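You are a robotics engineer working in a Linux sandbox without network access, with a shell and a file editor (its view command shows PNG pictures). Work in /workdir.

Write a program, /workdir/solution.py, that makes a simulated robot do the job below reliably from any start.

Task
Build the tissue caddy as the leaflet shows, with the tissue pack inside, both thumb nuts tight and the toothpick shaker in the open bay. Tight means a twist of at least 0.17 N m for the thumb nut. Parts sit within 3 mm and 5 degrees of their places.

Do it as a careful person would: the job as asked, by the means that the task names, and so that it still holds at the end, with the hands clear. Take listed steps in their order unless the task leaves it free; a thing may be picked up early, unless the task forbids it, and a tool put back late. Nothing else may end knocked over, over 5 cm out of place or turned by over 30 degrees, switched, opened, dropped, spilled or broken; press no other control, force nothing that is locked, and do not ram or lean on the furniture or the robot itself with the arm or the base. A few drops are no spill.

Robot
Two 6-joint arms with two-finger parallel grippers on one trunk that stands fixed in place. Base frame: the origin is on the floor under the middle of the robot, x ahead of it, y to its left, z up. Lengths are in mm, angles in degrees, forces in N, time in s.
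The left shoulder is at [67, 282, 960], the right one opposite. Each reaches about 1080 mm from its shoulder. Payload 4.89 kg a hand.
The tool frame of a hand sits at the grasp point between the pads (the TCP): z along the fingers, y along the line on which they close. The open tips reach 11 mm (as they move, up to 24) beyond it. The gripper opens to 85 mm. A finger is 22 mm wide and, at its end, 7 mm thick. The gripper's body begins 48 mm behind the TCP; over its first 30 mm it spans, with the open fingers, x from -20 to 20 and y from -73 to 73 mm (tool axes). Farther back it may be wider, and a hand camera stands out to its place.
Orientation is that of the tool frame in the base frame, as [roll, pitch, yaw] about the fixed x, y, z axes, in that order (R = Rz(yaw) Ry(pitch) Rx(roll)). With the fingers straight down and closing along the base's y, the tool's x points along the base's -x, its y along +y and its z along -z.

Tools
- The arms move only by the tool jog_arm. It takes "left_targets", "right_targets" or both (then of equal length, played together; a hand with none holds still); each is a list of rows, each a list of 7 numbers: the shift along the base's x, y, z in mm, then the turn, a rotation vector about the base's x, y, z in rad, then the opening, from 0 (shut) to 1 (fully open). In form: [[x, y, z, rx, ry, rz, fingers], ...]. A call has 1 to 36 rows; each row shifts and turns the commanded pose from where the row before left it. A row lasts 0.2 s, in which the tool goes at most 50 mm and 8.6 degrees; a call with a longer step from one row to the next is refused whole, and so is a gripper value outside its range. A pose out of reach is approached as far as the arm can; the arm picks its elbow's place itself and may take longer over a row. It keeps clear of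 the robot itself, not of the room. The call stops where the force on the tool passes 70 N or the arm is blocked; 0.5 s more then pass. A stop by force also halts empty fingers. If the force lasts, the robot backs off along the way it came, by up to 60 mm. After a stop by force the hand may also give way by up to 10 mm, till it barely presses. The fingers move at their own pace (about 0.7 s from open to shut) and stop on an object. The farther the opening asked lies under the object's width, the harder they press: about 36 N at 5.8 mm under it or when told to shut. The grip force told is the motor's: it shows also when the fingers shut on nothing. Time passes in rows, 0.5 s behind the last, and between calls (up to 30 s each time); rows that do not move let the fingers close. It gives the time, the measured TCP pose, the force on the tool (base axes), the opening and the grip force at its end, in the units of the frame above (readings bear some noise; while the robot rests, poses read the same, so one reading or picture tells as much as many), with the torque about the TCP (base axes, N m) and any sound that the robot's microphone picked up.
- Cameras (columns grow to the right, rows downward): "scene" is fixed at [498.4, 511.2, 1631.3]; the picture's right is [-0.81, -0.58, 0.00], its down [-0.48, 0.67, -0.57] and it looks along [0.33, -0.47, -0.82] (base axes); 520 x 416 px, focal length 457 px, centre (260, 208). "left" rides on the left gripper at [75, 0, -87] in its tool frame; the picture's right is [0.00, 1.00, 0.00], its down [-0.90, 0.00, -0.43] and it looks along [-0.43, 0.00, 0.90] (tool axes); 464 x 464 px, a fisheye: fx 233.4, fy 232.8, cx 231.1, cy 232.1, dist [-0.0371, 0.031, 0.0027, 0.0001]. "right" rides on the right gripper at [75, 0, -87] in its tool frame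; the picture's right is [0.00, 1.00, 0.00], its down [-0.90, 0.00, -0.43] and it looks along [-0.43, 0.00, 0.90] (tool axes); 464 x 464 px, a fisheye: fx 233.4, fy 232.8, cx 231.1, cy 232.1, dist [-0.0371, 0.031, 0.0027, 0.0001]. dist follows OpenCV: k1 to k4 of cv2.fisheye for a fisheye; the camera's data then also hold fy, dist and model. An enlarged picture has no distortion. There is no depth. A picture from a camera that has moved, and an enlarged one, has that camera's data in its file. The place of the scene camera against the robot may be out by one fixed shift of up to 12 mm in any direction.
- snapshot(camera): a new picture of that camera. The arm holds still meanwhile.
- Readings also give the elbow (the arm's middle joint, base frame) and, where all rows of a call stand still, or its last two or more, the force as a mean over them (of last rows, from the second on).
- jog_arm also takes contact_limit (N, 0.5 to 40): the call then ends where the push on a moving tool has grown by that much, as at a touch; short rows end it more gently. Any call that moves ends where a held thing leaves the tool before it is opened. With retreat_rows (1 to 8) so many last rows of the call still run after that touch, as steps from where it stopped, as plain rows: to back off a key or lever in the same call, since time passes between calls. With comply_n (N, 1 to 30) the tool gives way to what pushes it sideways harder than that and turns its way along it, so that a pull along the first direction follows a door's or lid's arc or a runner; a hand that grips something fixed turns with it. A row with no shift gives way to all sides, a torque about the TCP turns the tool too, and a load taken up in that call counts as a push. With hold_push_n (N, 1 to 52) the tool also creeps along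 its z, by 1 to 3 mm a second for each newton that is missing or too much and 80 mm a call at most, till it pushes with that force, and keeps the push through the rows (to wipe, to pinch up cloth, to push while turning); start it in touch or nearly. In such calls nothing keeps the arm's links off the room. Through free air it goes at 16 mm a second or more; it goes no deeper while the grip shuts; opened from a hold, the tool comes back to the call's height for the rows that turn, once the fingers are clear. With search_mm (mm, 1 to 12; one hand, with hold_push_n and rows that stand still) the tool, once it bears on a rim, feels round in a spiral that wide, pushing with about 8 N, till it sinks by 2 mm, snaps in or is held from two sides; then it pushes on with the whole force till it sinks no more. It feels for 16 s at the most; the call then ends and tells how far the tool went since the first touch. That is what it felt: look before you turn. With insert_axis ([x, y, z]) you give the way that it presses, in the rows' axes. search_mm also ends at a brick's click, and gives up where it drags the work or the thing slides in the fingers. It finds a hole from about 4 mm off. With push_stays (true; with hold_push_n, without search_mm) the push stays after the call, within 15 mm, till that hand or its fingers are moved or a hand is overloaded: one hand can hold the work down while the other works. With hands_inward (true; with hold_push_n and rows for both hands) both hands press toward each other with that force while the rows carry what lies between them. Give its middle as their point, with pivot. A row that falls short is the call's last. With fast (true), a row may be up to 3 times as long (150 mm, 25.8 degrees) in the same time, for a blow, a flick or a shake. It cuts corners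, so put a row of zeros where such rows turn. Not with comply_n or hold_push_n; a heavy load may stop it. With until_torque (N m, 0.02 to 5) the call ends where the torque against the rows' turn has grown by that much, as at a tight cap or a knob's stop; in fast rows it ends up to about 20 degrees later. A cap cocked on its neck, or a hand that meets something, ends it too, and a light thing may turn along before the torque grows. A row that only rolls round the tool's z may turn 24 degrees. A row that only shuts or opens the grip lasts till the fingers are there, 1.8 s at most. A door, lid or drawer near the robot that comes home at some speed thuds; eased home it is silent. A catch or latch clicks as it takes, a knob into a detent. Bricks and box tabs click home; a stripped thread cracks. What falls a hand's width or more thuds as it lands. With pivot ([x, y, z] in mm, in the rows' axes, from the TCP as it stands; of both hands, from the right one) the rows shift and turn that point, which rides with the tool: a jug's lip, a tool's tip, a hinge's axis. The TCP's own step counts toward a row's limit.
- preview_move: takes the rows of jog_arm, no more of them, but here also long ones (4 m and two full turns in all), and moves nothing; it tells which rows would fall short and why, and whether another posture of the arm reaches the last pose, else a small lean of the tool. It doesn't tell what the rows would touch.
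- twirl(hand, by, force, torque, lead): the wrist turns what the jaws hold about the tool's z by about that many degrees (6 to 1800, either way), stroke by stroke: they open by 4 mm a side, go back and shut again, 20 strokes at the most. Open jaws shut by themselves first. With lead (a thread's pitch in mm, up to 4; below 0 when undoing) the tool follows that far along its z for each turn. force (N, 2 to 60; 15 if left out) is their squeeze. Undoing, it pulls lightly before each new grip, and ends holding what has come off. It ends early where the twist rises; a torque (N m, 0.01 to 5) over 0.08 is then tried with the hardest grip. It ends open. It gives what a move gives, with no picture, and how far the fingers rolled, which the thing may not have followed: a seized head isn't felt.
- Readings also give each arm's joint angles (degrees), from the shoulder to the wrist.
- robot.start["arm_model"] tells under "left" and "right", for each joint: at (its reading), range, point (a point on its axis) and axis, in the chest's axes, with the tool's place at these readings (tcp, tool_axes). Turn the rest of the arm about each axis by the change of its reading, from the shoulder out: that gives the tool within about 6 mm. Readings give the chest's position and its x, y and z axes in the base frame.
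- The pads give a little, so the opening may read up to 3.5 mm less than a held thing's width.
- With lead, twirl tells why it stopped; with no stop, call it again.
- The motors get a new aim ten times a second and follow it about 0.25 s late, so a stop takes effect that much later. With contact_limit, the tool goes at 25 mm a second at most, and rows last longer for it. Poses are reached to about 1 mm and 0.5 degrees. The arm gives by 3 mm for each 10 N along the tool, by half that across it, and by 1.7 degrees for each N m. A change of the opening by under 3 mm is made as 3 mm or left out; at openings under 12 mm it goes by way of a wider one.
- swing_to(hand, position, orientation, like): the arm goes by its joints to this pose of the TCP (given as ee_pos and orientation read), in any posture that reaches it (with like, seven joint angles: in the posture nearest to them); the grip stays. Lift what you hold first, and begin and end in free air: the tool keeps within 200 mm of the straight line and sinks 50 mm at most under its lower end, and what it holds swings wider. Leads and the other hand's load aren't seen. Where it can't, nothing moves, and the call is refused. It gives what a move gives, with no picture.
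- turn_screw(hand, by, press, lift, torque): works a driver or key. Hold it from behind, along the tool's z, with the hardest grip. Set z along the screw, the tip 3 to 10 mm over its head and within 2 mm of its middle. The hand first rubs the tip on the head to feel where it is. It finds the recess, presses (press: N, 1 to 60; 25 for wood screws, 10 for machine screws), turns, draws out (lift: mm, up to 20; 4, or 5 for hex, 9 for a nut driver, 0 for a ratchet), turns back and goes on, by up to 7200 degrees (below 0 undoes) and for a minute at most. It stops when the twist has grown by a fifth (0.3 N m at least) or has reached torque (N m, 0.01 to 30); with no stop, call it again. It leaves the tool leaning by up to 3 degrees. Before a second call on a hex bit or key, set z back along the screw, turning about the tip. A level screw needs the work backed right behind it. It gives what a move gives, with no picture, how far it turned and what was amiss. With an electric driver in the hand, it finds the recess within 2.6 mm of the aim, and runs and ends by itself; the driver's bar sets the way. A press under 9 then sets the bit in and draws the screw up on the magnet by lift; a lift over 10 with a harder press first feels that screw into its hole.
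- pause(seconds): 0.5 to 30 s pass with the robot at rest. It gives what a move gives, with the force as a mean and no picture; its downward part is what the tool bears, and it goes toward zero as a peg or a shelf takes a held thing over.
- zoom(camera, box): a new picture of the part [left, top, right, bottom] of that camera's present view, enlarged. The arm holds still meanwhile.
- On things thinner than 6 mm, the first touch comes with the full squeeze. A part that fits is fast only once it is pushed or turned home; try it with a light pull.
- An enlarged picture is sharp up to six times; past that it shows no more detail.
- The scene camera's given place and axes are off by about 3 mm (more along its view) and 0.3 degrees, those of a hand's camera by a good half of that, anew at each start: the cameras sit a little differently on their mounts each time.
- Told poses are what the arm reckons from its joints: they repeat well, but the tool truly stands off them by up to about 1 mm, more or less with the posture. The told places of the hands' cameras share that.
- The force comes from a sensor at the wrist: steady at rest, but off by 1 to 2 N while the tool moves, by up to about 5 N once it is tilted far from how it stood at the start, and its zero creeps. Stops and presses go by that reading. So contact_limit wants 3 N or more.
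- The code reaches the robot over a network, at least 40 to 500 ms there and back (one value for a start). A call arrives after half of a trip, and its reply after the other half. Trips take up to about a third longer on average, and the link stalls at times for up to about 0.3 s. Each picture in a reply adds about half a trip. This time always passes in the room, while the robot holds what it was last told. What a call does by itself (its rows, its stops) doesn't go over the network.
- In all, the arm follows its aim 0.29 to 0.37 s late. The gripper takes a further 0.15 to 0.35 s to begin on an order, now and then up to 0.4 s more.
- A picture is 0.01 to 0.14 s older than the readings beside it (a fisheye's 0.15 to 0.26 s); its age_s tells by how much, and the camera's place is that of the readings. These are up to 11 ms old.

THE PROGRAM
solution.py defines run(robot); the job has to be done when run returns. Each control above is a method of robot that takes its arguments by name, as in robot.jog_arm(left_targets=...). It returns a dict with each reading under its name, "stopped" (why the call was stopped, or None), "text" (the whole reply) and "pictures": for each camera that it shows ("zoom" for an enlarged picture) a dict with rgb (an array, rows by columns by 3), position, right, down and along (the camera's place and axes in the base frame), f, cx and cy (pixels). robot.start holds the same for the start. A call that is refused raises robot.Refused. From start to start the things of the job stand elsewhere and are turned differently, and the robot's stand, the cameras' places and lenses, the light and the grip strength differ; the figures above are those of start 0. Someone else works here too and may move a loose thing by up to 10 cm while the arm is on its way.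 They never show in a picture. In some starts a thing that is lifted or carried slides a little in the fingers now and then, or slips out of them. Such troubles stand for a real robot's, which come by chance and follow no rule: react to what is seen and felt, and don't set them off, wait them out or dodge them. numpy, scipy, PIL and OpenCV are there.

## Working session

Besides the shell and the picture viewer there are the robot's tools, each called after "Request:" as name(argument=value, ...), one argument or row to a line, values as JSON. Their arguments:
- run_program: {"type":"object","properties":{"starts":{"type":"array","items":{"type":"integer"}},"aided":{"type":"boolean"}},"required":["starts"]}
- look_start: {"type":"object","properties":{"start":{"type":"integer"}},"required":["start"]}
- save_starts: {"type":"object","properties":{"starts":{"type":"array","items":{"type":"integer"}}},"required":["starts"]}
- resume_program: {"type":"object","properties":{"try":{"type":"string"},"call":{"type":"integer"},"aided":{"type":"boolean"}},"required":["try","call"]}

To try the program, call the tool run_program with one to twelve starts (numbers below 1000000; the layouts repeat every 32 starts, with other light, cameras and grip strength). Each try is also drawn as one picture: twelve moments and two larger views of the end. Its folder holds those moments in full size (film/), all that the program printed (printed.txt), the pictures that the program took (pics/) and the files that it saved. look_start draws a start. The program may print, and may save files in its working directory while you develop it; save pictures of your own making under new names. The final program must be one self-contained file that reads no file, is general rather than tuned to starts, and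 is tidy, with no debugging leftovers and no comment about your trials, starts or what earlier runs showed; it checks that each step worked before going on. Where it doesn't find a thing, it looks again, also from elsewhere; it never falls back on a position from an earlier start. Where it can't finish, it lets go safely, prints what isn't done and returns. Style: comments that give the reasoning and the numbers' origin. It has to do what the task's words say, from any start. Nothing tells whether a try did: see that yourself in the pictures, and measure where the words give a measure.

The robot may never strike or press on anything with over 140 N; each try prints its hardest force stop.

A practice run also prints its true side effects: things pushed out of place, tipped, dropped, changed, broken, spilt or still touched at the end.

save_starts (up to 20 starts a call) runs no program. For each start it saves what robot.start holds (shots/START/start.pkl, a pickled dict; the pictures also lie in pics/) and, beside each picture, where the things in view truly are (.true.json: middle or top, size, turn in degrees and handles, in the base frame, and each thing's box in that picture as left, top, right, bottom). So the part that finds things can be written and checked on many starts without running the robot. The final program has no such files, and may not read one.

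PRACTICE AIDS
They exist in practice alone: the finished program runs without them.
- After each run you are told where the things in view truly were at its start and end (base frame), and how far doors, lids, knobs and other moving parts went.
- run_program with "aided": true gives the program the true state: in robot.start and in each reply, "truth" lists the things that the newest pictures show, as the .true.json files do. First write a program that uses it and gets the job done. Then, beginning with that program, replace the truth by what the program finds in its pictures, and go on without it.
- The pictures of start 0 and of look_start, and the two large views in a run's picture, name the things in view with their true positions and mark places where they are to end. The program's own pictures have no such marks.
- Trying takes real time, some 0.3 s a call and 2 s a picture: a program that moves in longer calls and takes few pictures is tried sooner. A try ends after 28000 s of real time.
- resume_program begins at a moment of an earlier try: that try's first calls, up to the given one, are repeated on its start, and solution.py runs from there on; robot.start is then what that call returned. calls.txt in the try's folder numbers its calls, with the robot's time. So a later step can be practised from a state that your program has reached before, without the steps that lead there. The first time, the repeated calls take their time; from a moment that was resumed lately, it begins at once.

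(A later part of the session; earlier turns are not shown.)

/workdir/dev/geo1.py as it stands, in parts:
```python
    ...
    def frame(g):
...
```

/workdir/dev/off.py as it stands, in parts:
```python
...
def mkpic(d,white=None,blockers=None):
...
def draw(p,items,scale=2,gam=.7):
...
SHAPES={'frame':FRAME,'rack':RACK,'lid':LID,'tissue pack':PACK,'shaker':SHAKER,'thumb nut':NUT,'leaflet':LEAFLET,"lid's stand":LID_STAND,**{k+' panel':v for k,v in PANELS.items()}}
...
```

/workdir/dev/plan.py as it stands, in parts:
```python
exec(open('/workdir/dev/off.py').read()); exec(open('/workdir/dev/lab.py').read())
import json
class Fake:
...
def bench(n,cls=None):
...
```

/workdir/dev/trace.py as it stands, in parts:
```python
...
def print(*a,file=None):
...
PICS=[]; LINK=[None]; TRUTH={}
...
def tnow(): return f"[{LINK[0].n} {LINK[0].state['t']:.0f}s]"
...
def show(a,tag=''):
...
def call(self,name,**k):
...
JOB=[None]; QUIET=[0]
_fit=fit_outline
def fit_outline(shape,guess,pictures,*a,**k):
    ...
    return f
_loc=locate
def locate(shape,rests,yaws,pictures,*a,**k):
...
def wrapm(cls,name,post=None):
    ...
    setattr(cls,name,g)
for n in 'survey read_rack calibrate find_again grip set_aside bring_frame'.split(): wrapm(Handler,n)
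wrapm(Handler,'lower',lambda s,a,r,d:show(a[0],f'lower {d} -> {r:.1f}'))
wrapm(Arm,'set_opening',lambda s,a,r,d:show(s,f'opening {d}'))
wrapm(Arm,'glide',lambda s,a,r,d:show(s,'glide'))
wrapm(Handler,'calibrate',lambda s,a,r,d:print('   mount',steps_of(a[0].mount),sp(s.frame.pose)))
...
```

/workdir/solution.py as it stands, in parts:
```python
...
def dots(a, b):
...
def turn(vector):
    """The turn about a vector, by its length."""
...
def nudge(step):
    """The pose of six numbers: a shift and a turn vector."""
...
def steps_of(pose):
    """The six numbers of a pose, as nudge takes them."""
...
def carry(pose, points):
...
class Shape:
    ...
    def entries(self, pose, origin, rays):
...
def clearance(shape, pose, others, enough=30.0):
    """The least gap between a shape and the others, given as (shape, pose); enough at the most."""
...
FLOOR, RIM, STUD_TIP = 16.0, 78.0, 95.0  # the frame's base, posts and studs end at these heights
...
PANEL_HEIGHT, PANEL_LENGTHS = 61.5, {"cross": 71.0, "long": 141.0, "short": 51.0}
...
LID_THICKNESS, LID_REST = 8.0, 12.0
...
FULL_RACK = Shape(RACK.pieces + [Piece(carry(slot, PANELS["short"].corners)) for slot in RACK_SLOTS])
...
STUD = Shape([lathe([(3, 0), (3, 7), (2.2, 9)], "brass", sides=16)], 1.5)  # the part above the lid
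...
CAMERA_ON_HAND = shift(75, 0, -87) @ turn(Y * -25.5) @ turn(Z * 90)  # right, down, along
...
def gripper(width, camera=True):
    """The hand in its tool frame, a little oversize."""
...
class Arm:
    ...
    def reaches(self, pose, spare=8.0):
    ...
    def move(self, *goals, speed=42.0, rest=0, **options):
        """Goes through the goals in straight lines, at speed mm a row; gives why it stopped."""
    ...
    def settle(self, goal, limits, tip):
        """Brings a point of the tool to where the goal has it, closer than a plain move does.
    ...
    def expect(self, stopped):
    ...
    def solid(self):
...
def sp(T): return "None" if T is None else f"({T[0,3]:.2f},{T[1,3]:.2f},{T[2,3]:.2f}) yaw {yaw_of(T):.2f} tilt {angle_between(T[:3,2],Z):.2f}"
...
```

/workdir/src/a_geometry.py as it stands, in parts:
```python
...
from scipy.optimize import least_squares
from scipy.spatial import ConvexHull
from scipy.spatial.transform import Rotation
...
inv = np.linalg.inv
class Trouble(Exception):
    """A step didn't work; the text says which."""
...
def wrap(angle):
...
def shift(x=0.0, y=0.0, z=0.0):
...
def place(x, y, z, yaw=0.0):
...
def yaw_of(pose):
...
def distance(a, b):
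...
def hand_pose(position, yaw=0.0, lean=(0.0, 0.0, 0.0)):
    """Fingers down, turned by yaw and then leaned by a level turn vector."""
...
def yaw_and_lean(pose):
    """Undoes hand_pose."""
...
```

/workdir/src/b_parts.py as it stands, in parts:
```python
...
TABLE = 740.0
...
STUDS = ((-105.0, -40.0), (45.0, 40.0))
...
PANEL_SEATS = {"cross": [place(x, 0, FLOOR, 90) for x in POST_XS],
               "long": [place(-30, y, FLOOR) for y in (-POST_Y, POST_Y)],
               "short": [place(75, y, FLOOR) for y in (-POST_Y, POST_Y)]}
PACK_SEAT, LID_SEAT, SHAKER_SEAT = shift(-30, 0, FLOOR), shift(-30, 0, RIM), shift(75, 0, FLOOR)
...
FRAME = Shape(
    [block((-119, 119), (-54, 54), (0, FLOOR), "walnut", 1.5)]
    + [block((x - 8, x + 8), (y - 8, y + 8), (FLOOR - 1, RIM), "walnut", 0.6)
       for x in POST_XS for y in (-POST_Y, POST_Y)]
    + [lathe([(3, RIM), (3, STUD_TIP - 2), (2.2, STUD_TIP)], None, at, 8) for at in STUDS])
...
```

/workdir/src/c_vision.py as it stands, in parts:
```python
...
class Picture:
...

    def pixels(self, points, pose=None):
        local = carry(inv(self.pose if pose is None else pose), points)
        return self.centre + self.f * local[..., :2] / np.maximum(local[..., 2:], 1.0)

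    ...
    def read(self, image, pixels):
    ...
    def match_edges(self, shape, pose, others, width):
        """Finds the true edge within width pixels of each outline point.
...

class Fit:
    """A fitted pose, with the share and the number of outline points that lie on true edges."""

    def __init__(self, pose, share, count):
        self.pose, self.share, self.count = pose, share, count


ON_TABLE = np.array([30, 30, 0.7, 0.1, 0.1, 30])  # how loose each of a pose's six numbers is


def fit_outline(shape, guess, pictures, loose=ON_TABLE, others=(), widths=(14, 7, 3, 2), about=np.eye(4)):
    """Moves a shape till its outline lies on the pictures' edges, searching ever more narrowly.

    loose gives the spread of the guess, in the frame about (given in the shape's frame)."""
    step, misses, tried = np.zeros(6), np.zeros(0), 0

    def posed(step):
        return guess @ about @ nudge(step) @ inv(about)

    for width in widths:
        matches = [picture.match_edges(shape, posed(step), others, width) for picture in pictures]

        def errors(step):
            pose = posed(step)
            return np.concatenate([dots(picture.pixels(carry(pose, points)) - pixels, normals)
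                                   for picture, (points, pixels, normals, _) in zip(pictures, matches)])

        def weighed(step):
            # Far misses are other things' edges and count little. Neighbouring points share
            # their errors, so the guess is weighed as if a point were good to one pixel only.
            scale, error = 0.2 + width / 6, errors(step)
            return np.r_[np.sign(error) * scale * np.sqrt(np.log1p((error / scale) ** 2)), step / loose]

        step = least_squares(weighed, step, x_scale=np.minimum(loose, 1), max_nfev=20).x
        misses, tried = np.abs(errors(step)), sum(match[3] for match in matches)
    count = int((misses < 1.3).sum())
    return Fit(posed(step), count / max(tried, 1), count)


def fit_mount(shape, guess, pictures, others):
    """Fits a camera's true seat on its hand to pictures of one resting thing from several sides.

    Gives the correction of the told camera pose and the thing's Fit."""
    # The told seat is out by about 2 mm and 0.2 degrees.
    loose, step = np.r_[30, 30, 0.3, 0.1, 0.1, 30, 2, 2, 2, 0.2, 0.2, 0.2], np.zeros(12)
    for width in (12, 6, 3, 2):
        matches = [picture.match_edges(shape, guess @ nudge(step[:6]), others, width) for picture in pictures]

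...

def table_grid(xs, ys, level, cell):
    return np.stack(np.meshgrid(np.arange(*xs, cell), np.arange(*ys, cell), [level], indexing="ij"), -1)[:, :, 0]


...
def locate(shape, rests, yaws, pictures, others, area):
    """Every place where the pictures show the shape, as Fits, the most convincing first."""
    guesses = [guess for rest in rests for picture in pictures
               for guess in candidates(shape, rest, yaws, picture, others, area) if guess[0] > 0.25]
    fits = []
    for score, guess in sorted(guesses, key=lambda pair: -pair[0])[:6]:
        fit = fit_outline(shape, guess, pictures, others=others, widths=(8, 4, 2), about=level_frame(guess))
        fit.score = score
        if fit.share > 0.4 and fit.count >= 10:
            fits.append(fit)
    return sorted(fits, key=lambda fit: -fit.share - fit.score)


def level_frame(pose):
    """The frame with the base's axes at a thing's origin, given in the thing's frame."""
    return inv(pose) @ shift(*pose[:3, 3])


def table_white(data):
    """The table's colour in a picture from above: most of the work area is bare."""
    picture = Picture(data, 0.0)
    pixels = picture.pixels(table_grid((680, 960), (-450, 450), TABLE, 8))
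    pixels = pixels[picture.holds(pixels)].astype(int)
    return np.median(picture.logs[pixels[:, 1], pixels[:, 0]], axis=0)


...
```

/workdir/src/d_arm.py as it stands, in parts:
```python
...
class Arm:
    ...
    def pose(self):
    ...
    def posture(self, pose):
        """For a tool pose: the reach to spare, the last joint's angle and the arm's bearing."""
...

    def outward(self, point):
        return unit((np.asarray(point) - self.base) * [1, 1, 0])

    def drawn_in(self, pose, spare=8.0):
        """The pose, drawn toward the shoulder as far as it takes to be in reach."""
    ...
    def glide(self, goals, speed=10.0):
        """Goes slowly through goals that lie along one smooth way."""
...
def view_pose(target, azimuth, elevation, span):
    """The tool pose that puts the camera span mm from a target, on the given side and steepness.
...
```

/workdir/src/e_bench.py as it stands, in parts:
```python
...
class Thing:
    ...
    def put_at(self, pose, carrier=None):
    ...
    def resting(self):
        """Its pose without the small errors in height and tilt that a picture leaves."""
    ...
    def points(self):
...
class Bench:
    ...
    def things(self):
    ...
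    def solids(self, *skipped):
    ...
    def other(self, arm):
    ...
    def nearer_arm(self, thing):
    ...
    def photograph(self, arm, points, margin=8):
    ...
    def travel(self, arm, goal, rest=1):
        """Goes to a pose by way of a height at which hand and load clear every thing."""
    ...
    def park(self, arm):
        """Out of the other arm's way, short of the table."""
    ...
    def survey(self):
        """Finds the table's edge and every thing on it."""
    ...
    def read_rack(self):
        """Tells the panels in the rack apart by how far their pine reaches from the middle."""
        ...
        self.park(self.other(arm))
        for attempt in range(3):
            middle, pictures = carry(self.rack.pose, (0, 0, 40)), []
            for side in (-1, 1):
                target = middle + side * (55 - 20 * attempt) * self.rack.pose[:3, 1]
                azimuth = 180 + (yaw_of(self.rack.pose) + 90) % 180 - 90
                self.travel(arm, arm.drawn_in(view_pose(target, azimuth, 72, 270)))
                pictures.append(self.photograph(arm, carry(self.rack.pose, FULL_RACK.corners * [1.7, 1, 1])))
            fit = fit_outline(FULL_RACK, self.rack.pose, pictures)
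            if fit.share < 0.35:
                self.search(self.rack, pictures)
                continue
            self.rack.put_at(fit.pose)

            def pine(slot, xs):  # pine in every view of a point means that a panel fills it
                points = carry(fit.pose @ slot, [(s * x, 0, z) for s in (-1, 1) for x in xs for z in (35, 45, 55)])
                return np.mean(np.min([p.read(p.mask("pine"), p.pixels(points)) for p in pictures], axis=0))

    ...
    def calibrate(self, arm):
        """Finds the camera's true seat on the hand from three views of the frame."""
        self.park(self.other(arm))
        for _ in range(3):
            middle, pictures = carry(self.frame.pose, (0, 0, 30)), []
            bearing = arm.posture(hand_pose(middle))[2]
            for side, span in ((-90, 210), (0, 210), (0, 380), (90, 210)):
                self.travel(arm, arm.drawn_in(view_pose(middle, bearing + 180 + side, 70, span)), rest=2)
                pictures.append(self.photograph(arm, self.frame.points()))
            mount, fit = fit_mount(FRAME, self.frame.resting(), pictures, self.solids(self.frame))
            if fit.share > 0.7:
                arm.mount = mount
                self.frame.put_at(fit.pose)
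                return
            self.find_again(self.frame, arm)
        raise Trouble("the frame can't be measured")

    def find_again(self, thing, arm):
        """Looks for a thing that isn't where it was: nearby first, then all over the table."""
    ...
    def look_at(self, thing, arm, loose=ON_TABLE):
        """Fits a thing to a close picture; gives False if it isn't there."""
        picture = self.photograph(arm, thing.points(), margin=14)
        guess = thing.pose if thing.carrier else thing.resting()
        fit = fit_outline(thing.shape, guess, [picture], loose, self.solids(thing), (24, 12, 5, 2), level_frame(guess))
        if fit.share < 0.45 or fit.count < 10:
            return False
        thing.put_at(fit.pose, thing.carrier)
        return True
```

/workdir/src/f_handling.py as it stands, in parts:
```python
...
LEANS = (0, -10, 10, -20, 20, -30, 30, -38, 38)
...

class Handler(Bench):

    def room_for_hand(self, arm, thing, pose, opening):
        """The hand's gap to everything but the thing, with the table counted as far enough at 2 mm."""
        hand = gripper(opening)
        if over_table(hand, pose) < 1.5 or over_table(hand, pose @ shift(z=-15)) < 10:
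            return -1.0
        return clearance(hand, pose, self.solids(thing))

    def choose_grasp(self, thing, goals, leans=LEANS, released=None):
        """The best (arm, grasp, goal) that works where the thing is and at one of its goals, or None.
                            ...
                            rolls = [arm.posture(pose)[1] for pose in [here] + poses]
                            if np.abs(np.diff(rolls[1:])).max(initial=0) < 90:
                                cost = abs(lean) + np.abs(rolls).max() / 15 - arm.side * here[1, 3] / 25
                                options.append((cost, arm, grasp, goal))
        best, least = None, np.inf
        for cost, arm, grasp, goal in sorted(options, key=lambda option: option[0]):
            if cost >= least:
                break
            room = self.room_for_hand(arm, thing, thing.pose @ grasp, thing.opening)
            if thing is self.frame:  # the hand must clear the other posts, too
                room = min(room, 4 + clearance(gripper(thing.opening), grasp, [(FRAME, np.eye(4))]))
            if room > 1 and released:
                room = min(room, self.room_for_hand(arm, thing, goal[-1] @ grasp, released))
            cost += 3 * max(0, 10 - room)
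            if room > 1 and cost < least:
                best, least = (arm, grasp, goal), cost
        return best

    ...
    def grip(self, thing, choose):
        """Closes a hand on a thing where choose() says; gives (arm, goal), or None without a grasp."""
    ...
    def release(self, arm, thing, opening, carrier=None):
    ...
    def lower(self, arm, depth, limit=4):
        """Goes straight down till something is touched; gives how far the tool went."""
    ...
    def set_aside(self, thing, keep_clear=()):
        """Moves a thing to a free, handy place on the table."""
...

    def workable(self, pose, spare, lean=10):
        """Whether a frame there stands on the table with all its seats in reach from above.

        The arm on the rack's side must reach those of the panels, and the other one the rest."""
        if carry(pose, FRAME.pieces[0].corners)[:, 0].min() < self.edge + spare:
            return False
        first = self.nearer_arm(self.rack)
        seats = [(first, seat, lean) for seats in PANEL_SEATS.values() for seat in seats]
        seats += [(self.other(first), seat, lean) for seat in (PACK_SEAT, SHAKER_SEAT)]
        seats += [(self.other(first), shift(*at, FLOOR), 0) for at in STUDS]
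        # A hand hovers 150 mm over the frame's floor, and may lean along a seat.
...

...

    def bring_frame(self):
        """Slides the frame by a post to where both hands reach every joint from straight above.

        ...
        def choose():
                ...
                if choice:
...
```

```bash
cd /workdir; python3 - <<'E'
s=open('src/f_handling.py').read()
a=s.index('    def workable'); b=s.index('    def bring_frame')
s=s[:a]+'''    def awkwardness(self, places):
        """How far a hand must lean to work on a frame at these (x, y, yaw); inf beyond 20 degrees.

        The arm on the rack's side must reach the panels' seats, and the other one the rest."""
        first, worst = self.nearer_arm(self.rack), 0
        seats = [(first, seat, True) for seats in PANEL_SEATS.values() for seat in seats]
        seats += [(self.other(first), seat, True) for seat in (PACK_SEAT, SHAKER_SEAT)]
        seats += [(self.other(first), shift(*at), False) for at in STUDS]
        turns = np.exp(1j * np.radians(places[..., 2]))
        for arm, seat, may_lean in seats:
            out = places[..., 0] + 1j * places[..., 1] + turns * complex(*seat[:2, 3]) - complex(*arm.base[:2])
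            lack = np.abs(out) + 14 - arm.upright_reach(TABLE + 170)  # a hand hovers that high
            gain = arm.hand * np.abs((out / np.abs(out) / turns / complex(*seat[:2, 0])).real) * may_lean
            worst = np.maximum(worst, np.degrees(lack / (gain + 1e-6)))
        return np.where(worst <= 20, worst, np.inf)

    def plan_slide(self):
        """The easiest way for the frame to a place where it can be worked on.

        Gives its poses on the way and the loose things that stand in that way."""
        start, loose = self.frame.pose, [self.pack, self.shaker, *self.nuts]
        steps = np.stack(np.meshgrid(np.arange(-40, 6), np.arange(-22, 23), np.arange(-12, 13), indexing="ij"), -1)
        places = steps * (10, 10, 8) + (*start[:2, 3], yaw_of(start))
        home = np.flatnonzero(~steps.any(-1))[0]
        middles, turns = places[..., 0] + 1j * places[..., 1], np.exp(1j * np.radians(places[..., 2]))
        overhang = self.edge + 119 * np.abs(turns.real) + 54 * np.abs(turns.imag) - middles.real
        tolls, cramped, gaps = np.where(overhang > 20, np.inf, 1.0), 0, {}
        for thing in self.things():
            if thing is not self.frame and thing.local is not None:
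                gap = np.full(middles.shape, np.inf)
                for point in footprint(thing.points()):
                    local = (complex(*point) - middles) / turns
                    gap = np.minimum(gap, np.hypot(np.maximum(np.abs(local.real) - 119, 0),
                                                   np.maximum(np.abs(local.imag) - 54, 0)))
                # 14 mm covers the errors of the survey and the frame's give in the jaws.
                gaps[thing] = gap - min(14, max(gap.flat[home] - 1, 0.1))
                tolls += np.where(gaps[thing] < 0, 6 if thing in loose else np.inf, np.maximum(0, 1 - gap / 30))
                cramped += np.where(gaps[thing] < 0, 3, np.maximum(0, 40 - gap) / 8)
        costs, way_to = cheapest_ways(tolls, home)
        costs += cramped + 2 * self.awkwardness(places) + np.where(overhang > -5, np.inf, np.maximum(0, overhang + 20) / 4)
        if np.isinf(costs.min()):
            raise Trouble("there is no way to bring the frame within reach")
        way = way_to(costs.argmin())
        poses = [place(x, y, TABLE, yaw) for x, y, yaw in places.reshape(-1, 3)[way]]
        return poses, [thing for thing in loose if gaps[thing].flat[way].min() < 0]

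    def bring_frame(self):
        """Slides the frame by a post to where the hands reach all its seats from above.

        Lifted by a post it would swing down in the pads, so it stays on the table."""
        def choose():
            poses, blocking = self.plan_slide()
            for count in range(len(poses), 3 * (len(poses) > 3), -3):  # a part of the way is a gain, too
                choice = not blocking and self.choose_grasp(self.frame, [poses[:count]], released=self.frame.opening)
                if choice:
                    return choice
            return None

        slid = False
        for _ in range(10):
            lean = self.awkwardness(np.r_[self.frame.pose[:2, 3], yaw_of(self.frame.pose)])
            if lean <= 0 or slid and lean <= 20:
                return
            poses, blocking = self.plan_slide()
            if blocking:
                self.set_aside(blocking[0], [(FRAME, pose) for pose in poses])
            elif len(poses) < 2:
                return
            elif held := self.grip(self.frame, choose):
                arm, way = held
                arm.glide([pose @ inv(self.frame.local) for pose in way[1:]])
                self.release(arm, self.frame, self.frame.opening)
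                self.travel(arm, arm.drawn_in(view_pose(self.frame.pose[:3, 3], 180 - arm.side * 30, 70, 290)))
                if not self.look_at(self.frame, arm):
                    self.find_again(self.frame, arm)
                slid = distance(self.frame.pose, poses[-1]) < 10
        raise Trouble("the frame can't be brought within reach")


'''
s=s.replace('''class Handler(Bench):''','''def footprint(points):
    """Points round the outline of a thing's shadow on the table, 12 mm apart at the most."""
    ring = cv2.approxPolyDP(cv2.convexHull(np.float32(points[:, :2])), 1.0, True)[:, 0]
    return np.concatenate([np.linspace(a, b, math.ceil(np.linalg.norm(b - a) / 12), endpoint=False)
                           for a, b in zip(ring, np.roll(ring, 1, 0))])


def cheapest_ways(tolls, home):
    """The cost from one cell of a grid to each other, and a function that gives the cells on the way."""
    cells, links = np.arange(tolls.size).reshape(tolls.shape), []
    for step in np.ndindex(3, 3, 3):
        here = cells[1:-1, 1:-1, 1:-1].ravel()
        there = np.roll(cells, np.subtract(step, 1), (0, 1, 2))[1:-1, 1:-1, 1:-1].ravel()
        free = np.isfinite(tolls.flat[there]) & (here != there)
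        links.append((tolls.flat[there[free]] * math.dist(step, (1, 1, 1)), here[free], there[free]))
    prices, heres, theres = map(np.concatenate, zip(*links))
    costs, before = dijkstra(csr_matrix((prices, (heres, theres)), (tolls.size,) * 2), indices=home,
                             return_predecessors=True)

    def way_to(cell):
        return [cell] if cell == home else way_to(before[cell]) + [cell]

    return costs.reshape(tolls.shape), way_to


class Handler(Bench):''')
open('src/f_handling.py','w').write(s)
s=open('src/a_geometry.py').read()
s=s.replace("from scipy.spatial import ConvexHull","from scipy.sparse import csr_matrix\nfrom scipy.sparse.csgraph import dijkstra\nfrom scipy.spatial import ConvexHull")
open('src/a_geometry.py','w').write(s)
s=open('src/d_arm.py').read()
s=s.replace('''    def outward(self''','''    def upright_reach(self, height):
        """How far from its base's axis the hand gets with the fingers straight down."""
        return 900 + self.posture(hand_pose((self.base[0] + 900, self.base[1], height)))[0]

    def outward(self''')
open('src/d_arm.py','w').write(s)
s=open('src/b_parts.py').read()
open('src/b_parts.py','w').write(s)
E
cat > tmp/t.py <<'E'
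exec(open('/workdir/dev/plan.py').read())
for n in range(16):
  for edge in (None,650):
    b=bench(n); t0=time.process_time()
    if edge:
        if n not in (2,4,8,12,15): continue
        b.edge=edge
    poses,bl=b.plan_slide()
    g=b.choose_grasp(b.frame,[poses],released=36); E=poses[-1]
    print(n,b.edge,len(poses),sp(E),round(wrap(yaw_of(E)-yaw_of(poses[0]))),[t.name for t in bl],b.awkwardness(np.r_[E[:2,3],yaw_of(E)]).round(),g and (g[0].name,yaw_and_lean(b.frame.pose@g[1])[1].round()),round(time.process_time()-t0,1))
E
python3 tmp/t.py
```

```text
0 592 9 (768.00,62.00,740.00) yaw -66.00 tilt 0.00 32 [] 0.0 ('left', array([-0., -0.,  0.])) 0.5
1 640 13 (779.00,62.00,740.00) yaw -78.00 tilt 0.00 8 ['shaker'] 0.0 ('left', array([ 0., -0.,  0.])) 0.5
2 592 15 (740.00,15.00,740.00) yaw -54.00 tilt 0.00 -56 [] 0.0 ('right', array([ 0., -0.,  0.])) 0.5
2 650 15 (760.00,15.00,740.00) yaw -70.00 tilt 0.00 -72 [] 1.0 ('right', array([ 0.,  0., -0.])) 0.5
3 592 18 (751.00,32.00,740.00) yaw -2.00 tilt 0.00 88 [] 0.0 ('right', array([ 0., -0.,  0.])) 0.5
4 640 18 (740.00,-40.00,740.00) yaw -77.00 tilt 0.00 48 ['shaker'] 4.0 ('right', array([-0., -0.,  0.])) 0.5
4 650 16 (760.00,-70.00,740.00) yaw -77.00 tilt 0.00 48 ['shaker'] 17.0 ('right', array([-0., -0.,  0.])) 0.5
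5 592 11 (711.00,-42.00,740.00) yaw 113.00 tilt 0.00 -72 [] 0.0 ('right', array([ 0.,  0., -0.])) 0.5
6 592 13 (760.00,-54.00,740.00) yaw -123.00 tilt 0.00 -32 ['tissue pack'] 0.0 ('right', array([-0., -0.,  0.])) 0.5
7 592 17 (735.00,21.00,740.00) yaw 144.00 tilt 0.00 40 [] 0.0 ('right', array([ 0., -0.,  0.])) 0.5
8 640 43 (708.00,-81.00,740.00) yaw -90.00 tilt 0.00 8 ['shaker'] 3.0 ('right', array([-0., -0.,  0.])) 0.5
8 650 38 (718.00,-101.00,740.00) yaw -90.00 tilt 0.00 8 ['tissue pack', 'shaker'] 10.0 ('right', array([ -1., -10.,   0.])) 0.4
9 592 11 (774.00,-31.00,740.00) yaw 59.00 tilt 0.00 -48 [] 0.0 ('left', array([ 0., -0.,  0.])) 0.5
10 592 16 (765.00,66.00,740.00) yaw 117.00 tilt 0.00 24 [] 0.0 ('right', array([ 0., -0.,  0.])) 0.5
11 592 10 (770.00,-27.00,740.00) yaw -120.00 tilt 0.00 -16 [] 0.0 ('right', array([-0., -0.,  0.])) 0.5
12 592 8 (750.00,-73.00,740.00) yaw -127.00 tilt 0.00 -40 ['thumb nut'] 0.0 ('right', array([ 0., -0.,  0.])) 0.5
12 650 7 (760.00,-43.00,740.00) yaw -119.00 tilt 0.00 -32 ['thumb nut'] 0.0 ('right', array([ 0., -0.,  0.])) 0.5
13 592 6 (744.00,-41.00,740.00) yaw -151.00 tilt 0.00 40 [] 0.0 ('right', array([-0., -0.,  0.])) 0.5
14 592 9 (802.00,2.00,740.00) yaw -77.00 tilt 0.00 8 [] 14.0 ('right', array([ 0., -0.,  0.])) 0.5
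15 592 9 (830.00,17.00,740.00) yaw 89.00 tilt 0.00 -8 ['thumb nut'] 15.0 ('left', array([ 0., -0.,  0.])) 0.5
15 650 9 (830.00,17.00,740.00) yaw 89.00 tilt 0.00 -8 ['thumb nut'] 15.0 ('left', array([ 0., -0.,  0.])) 0.4
```

```bash
cd /workdir; python3 - <<'E'
s=open('src/f_handling.py').read()
s=s.replace("6 if thing in loose else np.inf, np.maximum(0, 1 - gap / 30))","2.5 if thing in loose else np.inf, np.maximum(0, 2 - gap / 15))")
s=s.replace("        costs += cramped + 2 * self.awkwardness(places) + np.where(overhang > -5, np.inf, np.maximum(0, overhang + 20) / 4)\n",
"""        costs += cramped + np.abs(steps[..., 2]) / 2 + 12 * np.sqrt(self.awkwardness(places))
        costs += np.where(overhang > -5, np.inf, np.maximum(0, overhang + 20) / 4)
""")
s=s.replace('''            if room > 1 and released:
''','''            for pose in goal[:-1:2] if room > 1 else ():
                room = min(room, self.room_for_hand(arm, thing, pose @ grasp, thing.width))
            if room > 1 and released:
''')
s=s.replace("def room_for_hand(self, arm, thing,","def room_for_hand(self, thing,").replace("room_for_hand(arm, thing,","room_for_hand(thing,")
open('src/f_handling.py','w').write(s)

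s=open('src/c_vision.py').read()
a=s.index('class Fit:'); b=s.index('def table_grid')
s=s[:a]+'''ON_TABLE = np.array([30, 30, 0.7, 0.1, 0.1, 30])  # how loose each of a pose's six numbers is


class Fit:
    """A shape to be fitted: a guess of its pose and how loose that is, along and about some axes.

    Once fitted it has a pose, and the count and share of its outline points on true edges."""

    def __init__(self, shape, guess, loose=ON_TABLE, axes=None):
        self.shape, self.pose, self.loose = shape, guess, np.asarray(loose, float)
        self.axes = shift(*guess[:3, 3]) if axes is None else axes
        self.local = inv(self.axes) @ guess
        self.count, self.share = 0, 0.0

    def posed(self, step):
        return self.axes @ nudge(step) @ self.local


def fit_outlines(fits, pictures, others=(), widths=(14, 7, 3, 2), shaky=(), shake=(1,) * 6):
    """Moves shapes till their outlines lie on the pictures' edges, searching ever more narrowly.

    The pictures in shaky share an error in their camera's pose, as loose as shake. It is fitted
    along with the shapes and returned."""
    loose = np.concatenate([fit.loose for fit in fits] + [shake])
    steps, cameras = np.zeros(len(loose)), {picture: picture.pose for picture in shaky}
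    for width in widths:
        matches = [[picture.match_edges(fit.shape, fit.pose, list(others) + [
            (other.shape, other.pose) for other in fits if other is not fit], width)
            for picture in pictures] for fit in fits]

        def misses(steps):
            correction, found = nudge(steps[-6:]), []
            for picture in shaky:
                picture.pose = cameras[picture] @ correction
            for fit, step, matched in zip(fits, steps.reshape(-1, 6), matches):
                fit.pose = fit.posed(step)
                found.append(np.concatenate([dots(picture.pixels(carry(fit.pose, points)) - pixels, normals)
                                             for picture, (points, pixels, normals, _) in zip(pictures, matched)]))
            return found

        def weighed(steps):
            # Far misses are other things' edges and count little. Neighbouring points share
            # their errors, so the guess is weighed as if a point were good to one pixel only.
            scale, miss = 0.2 + width / 6, np.concatenate(misses(steps))
            return np.r_[np.sign(miss) * scale * np.sqrt(np.log1p((miss / scale) ** 2)), steps / loose]

        steps = least_squares(weighed, steps, x_scale=np.minimum(loose, 1), max_nfev=20).x
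        for fit, miss, matched in zip(fits, misses(steps), matches):
            fit.count = int((np.abs(miss) < 1.3).sum())
            fit.share = fit.count / max(sum(match[3] for match in matched), 1)
    return nudge(steps[-6:])


'''+s[b:]
s=s.replace('''        fit = fit_outline(shape, guess, pictures, others=others, widths=(8, 4, 2), about=level_frame(guess))
''','''        fit = Fit(shape, guess)
        fit_outlines([fit], pictures, others, (8, 4, 2))
''')
a=s.index('def level_frame'); b=s.index('def table_white'); s=s[:a]+s[b:]
s=s.replace('''    def pixels(self, points, pose=None):
        local = carry(inv(self.pose if pose is None else pose), points)''','''    def pixels(self, points):
        local = (points - self.eye) @ self.pose[:3, :3]''')
open('src/c_vision.py','w').write(s)

s=open('src/e_bench.py').read()
s=s.replace('''            fit = fit_outline(FULL_RACK, self.rack.pose, pictures)
''','''            fit = Fit(FULL_RACK, self.rack.resting())
            fit_outlines([fit], pictures)
''')
s=s.replace('''            mount, fit = fit_mount(FRAME, self.frame.resting(), pictures, self.solids(self.frame))
''','''            fit = Fit(FRAME, self.frame.resting(), (30, 30, 0.3, 0.1, 0.1, 30))
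            # The told seat is out by about 2 mm and 0.2 degrees.
            mount = fit_outlines([fit], pictures, self.solids(self.frame), shaky=pictures, shake=(2, 2, 3, 0.2, 0.2, 0.2))
''').replace("arm.mount = mount","arm.mount = arm.mount @ mount")
s=s.replace('''        guess = thing.pose if thing.carrier else thing.resting()
        fit = fit_outline(thing.shape, guess, [picture], loose, self.solids(thing), (24, 12, 5, 2), level_frame(guess))
''','''        fit = Fit(thing.shape, thing.pose if thing.carrier else thing.resting(), loose)
        fit_outlines([fit], [picture], self.solids(thing), (24, 12, 5, 2))
''')
open('src/e_bench.py','w').write(s)

s=open('dev/trace.py').read()
a=s.index('_fit=fit_outline'); b=s.index('_loc=locate')
s=s[:a]+'''_fit=fit_outlines
def fit_outlines(fits,pictures,*a,**k):
    G=[f.pose for f in fits]; r=_fit(fits,pictures,*a,**k)
    if not QUIET[0]:
        for f,g in zip(fits,G): print(f"      fit {f.shape.colour}{f.shape.size:.0f} p{[p.id for p in pictures]} {f.share:.2f} n{f.count} d",steps_of(inv(f.axes)@f.pose@inv(f.local)),steps_of(r) if k.get('shaky') and f is fits[0] else '')
        for p in pictures: PICS[p.id]['fits']=[(f.shape.colour+f'{f.shape.size:.0f}',f.pose) for f in fits]; PICS[p.id]['pose2']=p.pose
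    return r
'''+s[b:]
s=s.replace("grip set_aside bring_frame'.split(): wrapm(Handler,n)","grip set_aside bring_frame fit_panel fit_pack fit_lid fit_nut fit_shaker'.split(): wrapm(Builder,n)")
s=s.replace("wrapm(Arm,'glide'","wrapm(Arm,'settle',lambda s,a,r,d:print('  ',tnow(),'settled',steps_of(shift(*-a[2])@inv(a[0])@s.pose@shift(*a[2]))))\nwrapm(Arm,'glide'")
open('dev/trace.py','w').write(s)
s=open('dev/off.py').read()
s+='''
BYKEY={s.colour+f'{s.size:.0f}':s for s in [*SHAPES.values(),STUD,FULL_RACK] if hasattr(s,'edges')}
def viewfit(d,scale=1):
    p=mkpic(d); p.pose=d.get('pose2',p.pose); F=[(BYKEY[k],T) for k,T in d.get('fits',[])]
    th=[(SHAPES[n],T) for n,T in d['things'] if not any(SHAPES[n] is s and distance(T,U)<25 for s,U in F)]
    return draw(p,[(s,T,th+[o for o in F if o[1] is not T]) for s,T in F],scale)
'''
open('dev/off.py','w').write(s)
E
cat > src/g_build.py <<'E'
# --------------------------------------------------------------------------------------------
# The leaflet's steps
# --------------------------------------------------------------------------------------------

def either_way(seat):
    return [seat, seat @ turn(Z * 180)]


def any_way(seat):
    return [seat @ turn(Z * yaw) for yaw in range(0, 360, 30)]


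class Builder(Handler):

    def pick(self, thing, seats, released, leans=LEANS):
        """Lifts a thing in a grasp that suits one of the seats; gives the arm and that seat."""
        for _ in range(3):
            held = self.grip(thing, lambda: self.choose_grasp(
                thing, [[self.frame.pose @ seat] for seat in seats], leans, released))
            if held:
                arm, (goal,) = held
                arm.expect(arm.move(shift(z=24) @ arm.pose, speed=8))
                return arm, inv(self.frame.pose) @ goal
            self.set_aside(thing)
        raise Trouble(f"no grasp of the {thing.name} suits its place")

    def watch(self, arm, thing):
        """Brings the other hand's camera to where it sees a held thing and the frame from the side."""
        watcher, target, options = self.other(arm), thing.pose[:3, 3], []
        points = carry(thing.pose, thing.shape.skin)
        for azimuth in watcher.side * np.arange(60, 161, 12.5):  # on its own side, away from the other arm
            for elevation in (32, 45):
                pose = view_pose(target - Z * 15, azimuth, elevation, 340)
                if watcher.reaches(pose) and clearance(gripper(85), pose, [arm.solid()] + self.solids(), 50) > 40:
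                    eye = carry(pose, CAMERA_ON_HAND[:3, 3])
                    hidden = np.any([shape.entries(at, eye, points - eye).min(0) < 1
                                     for shape, at in [arm.solid()] + self.solids(thing)], axis=0).mean()
                    askew = abs(abs(wrap(2 * (azimuth - yaw_of(thing.pose)))) / 2 - 65)
                    options.append((100 * hidden + askew + elevation / 3 + distance(watcher.pose, pose) / 30, pose))
        if not options:
            raise Trouble(f"the {thing.name} can't be watched")
        watcher.opening = 85
        self.travel(watcher, min(options, key=lambda option: option[0])[1], rest=2)

    def measure(self, arm, thing, loose):
        """Fits a held thing and the frame under it to a picture from each hand.

        Seen together in one picture, their relative pose is free of the arms' own errors."""
        self.watch(arm, thing)
        seen = np.r_[thing.points(), self.frame.points()]
        near = seen[np.linalg.norm(seen[:, :2] - thing.pose[:2, 3], axis=1) < 125]
        own, side = self.photograph(arm, near), self.photograph(self.other(arm), seen)
        frame = Fit(FRAME, self.frame.resting(), (10, 10, 0.7, 0.1, 0.1, 5))
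        held = Fit(thing.shape, thing.pose, loose, arm.pose @ shift(z=14))
        fit_outlines([frame, held], [own, side], self.solids(thing, self.frame), (16, 8, 4, 2),
                     shaky=[side], shake=(1.5, 1.5, 1.5, 0.1, 0.1, 0.1))
        if min(frame.share, held.share) < 0.4:
            raise Trouble(f"the {thing.name} can't be made out over the frame")
        self.frame.put_at(frame.pose)
        thing.put_at(held.pose, arm)

    def line_up(self, arm, thing, seat, height, loose, limits):
        """Holds a thing exactly so high over its seat."""
        def goal():
            return self.frame.pose @ shift(z=height) @ seat @ inv(thing.local)

        self.travel(arm, goal(), rest=2)
        self.measure(arm, thing, loose)
        arm.expect(arm.move(goal(), rest=2))
        arm.settle(goal(), limits, thing.local[:3, 3])

    def fit_panel(self, panel, seat):
        # Beside the pack there is no room for a finger: a long panel slides the last 10 mm alone.
        short_of = 10.0 if panel.kind == "long" else 0.0
        arm, seat = self.pick(panel, either_way(shift(z=short_of) @ seat), 14)
        height = STUD_TIP + 8 - seat[2, 3]
        yaw_limit = math.degrees(0.18 / (PANEL_LENGTHS[panel.kind] / 2))
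        for attempt in range(4):
            # The pads fix a panel's plane, but it may have slid or swung within that plane.
            self.line_up(arm, panel, seat, height, (10, 1, 10, 0.3, 10, 0.15), (0.45, 0.18, 1, 0.22, 0.3, min(yaw_limit, 0.28)))
            if self.lower(arm, height + (0 if short_of else 2)) > height - 2:
                self.release(arm, panel, 14, self.frame)
                panel.put_at(self.frame.pose @ shift(z=-short_of) @ seat, self.frame)
                return
        raise Trouble(f"the {panel.name} doesn't enter its grooves")

    def fit_pack(self):
        arm, seat = self.pick(self.pack, either_way(PACK_SEAT), 66)
        height = STUD_TIP + 8 - FLOOR
        self.line_up(arm, self.pack, seat, height, (10, 2, 10, 2, 10, 2), (1, 1, 2, 1, 1, 1))
        self.lower(arm, height + 2)
        self.release(arm, self.pack, 66, self.frame)

    def fit_lid(self):
        arm, seat = self.pick(self.lid, either_way(LID_SEAT), 46)
        height = STUD_TIP + 8 - RIM
        self.line_up(arm, self.lid, seat, height, (10, 1, 4, 3, 6, 0.5), (0.4, 0.4, 1, 0.4, 0.4, 0.25))
        self.lower(arm, height + 2)
        self.release(arm, self.lid, 46, self.frame)

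    def fit_nut(self, nut, stud):
        arm, seat = self.pick(nut, any_way(shift(*stud, RIM + LID_THICKNESS)), 33, leans=(0,))
        self.line_up(arm, nut, seat, 9 + 10, (5, 1, 4, 1, 5, 0.01), (0.35, 0.35, 1, 0.4, 0.4, 5))
        self.lower(arm, 19)
        for _ in range(4):
            reply = self.link.call("twirl", hand=arm.name, by=1500, lead=1.0, torque=0.25)
            show(arm, 'twirl')
            if reply["stopped"]:
                break
        self.release(arm, nut, 33, self.frame)

    def fit_shaker(self):
        arm, seat = self.pick(self.shaker, any_way(SHAKER_SEAT), 48)
        height = STUD_TIP + 14 - FLOOR
        self.line_up(arm, self.shaker, seat, height, (5, 1, 8, 1, 8, 0.01), (0.5, 0.5, 1, 0.4, 0.4, 5))
        self.lower(arm, height + 2)
        self.release(arm, self.shaker, 48, self.frame)

    def fit_panels(self, kind):
        for panel, seat in zip([panel for panel in self.panels if panel.kind == kind], PANEL_SEATS[kind]):
            self.fit_panel(panel, seat)

    def build(self):
        self.survey()
        self.read_rack()
        self.bring_frame()
        for arm in self.arms[::-1]:
            self.calibrate(arm)
        self.fit_panels("cross")
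        self.fit_pack()
        self.fit_panels("long")
        self.fit_panels("short")
        self.fit_lid()
        for nut, stud in zip(self.nuts, STUDS):
            self.fit_nut(nut, stud)
        self.fit_shaker()
        for arm in self.arms:
            self.park(arm)


E
cat > src/z_run.py <<'E'
def run(robot):
    Builder(robot).build()
E
cat > mk.sh <<'E'
#!/bin/sh
# mk.sh [dev|final] [replacement for z_run.py]
cd /workdir
if [ "$1" = final ]; then cat src/[a-z]_*.py > solution.py; else cat src/[a-y]_*.py ${2:-src/z_run.py} dev/trace.py > solution.py; fi
python3 -c "import solution"
E
chmod +x mk.sh; ./mk.sh
```

```text
(no output)
```

Request:
run_program(
  starts=[13],
)

```text
start 13: the program ran to its end; ended at 406 s after 196 calls; force stops 0; side effects: none; picture: runs/016_start13/film.png
truly, at the start (base frame, mm): caddy frame middle [794.0, -21.0, 787.0], turned 169.0 degrees; cross panel middle [869.0, 139.0, 779.0], turned 31.0 degrees; cross panel middle [820.0, 222.0, 779.0], turned 31.0 degrees; cross panel middle [787.0, 277.0, 779.0], turned 31.0 degrees; long panel middle [771.0, 304.0, 779.0], turned 31.0 degrees; long panel middle [836.0, 194.0, 779.0], turned 31.0 degrees; short panel middle [853.0, 167.0, 779.0], turned 31.0 degrees; short panel middle [804.0, 249.0, 779.0], turned 31.0 degrees; tissue pack middle [775.0, -208.0, 765.0], turned 88.0 degrees; slotted lid middle [948.0, -342.0, 756.0], turned -74.0 degrees; toothpick shaker middle [984.0, 41.0, 783.0], turned -151.0 degrees; thumb nut middle [924.0, -154.0, 747.0], turned 160.0 degrees; thumb nut middle [669.0, -287.0, 747.0], turned 169.0 degrees; panel stand middle [820.0, 222.0, 753.0], turned -59.0 degrees
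truly, at the end (base frame, mm): caddy frame middle [743.0, -44.0, 787.0], turned -152.0 degrees; cross panel middle [702.0, -64.0, 787.0], turned -62.0 degrees; cross panel middle [835.0, 5.0, 787.0], turned -63.0 degrees; cross panel middle [650.0, -92.0, 787.0], turned -62.0 degrees; long panel middle [788.0, -65.0, 787.0], turned 28.0 degrees; long panel middle [751.0, 6.0, 787.0], turned 28.0 degrees; short panel middle [696.0, -114.0, 787.0], turned 28.0 degrees; short panel middle [657.0, -43.0, 787.0], turned 28.0 degrees; tissue pack middle [768.0, -29.0, 781.0], turned 28.0 degrees; slotted lid middle [948.0, -342.0, 756.0], turned -74.0 degrees; toothpick shaker middle [984.0, 41.0, 783.0], turned -151.0 degrees; thumb nut middle [924.0, -154.0, 747.0], turned 160.0 degrees; thumb nut middle [669.0, -287.0, 747.0], turned 169.0 degrees; lid rest middle [948.0, -342.0, 746.0], turned -74.0 degrees; panel stand middle [820.0, 222.0, 753.0], turned -59.0 degrees; leaflet middle [1142.0, -50.0, 873.0], turned -88.0 degrees
```

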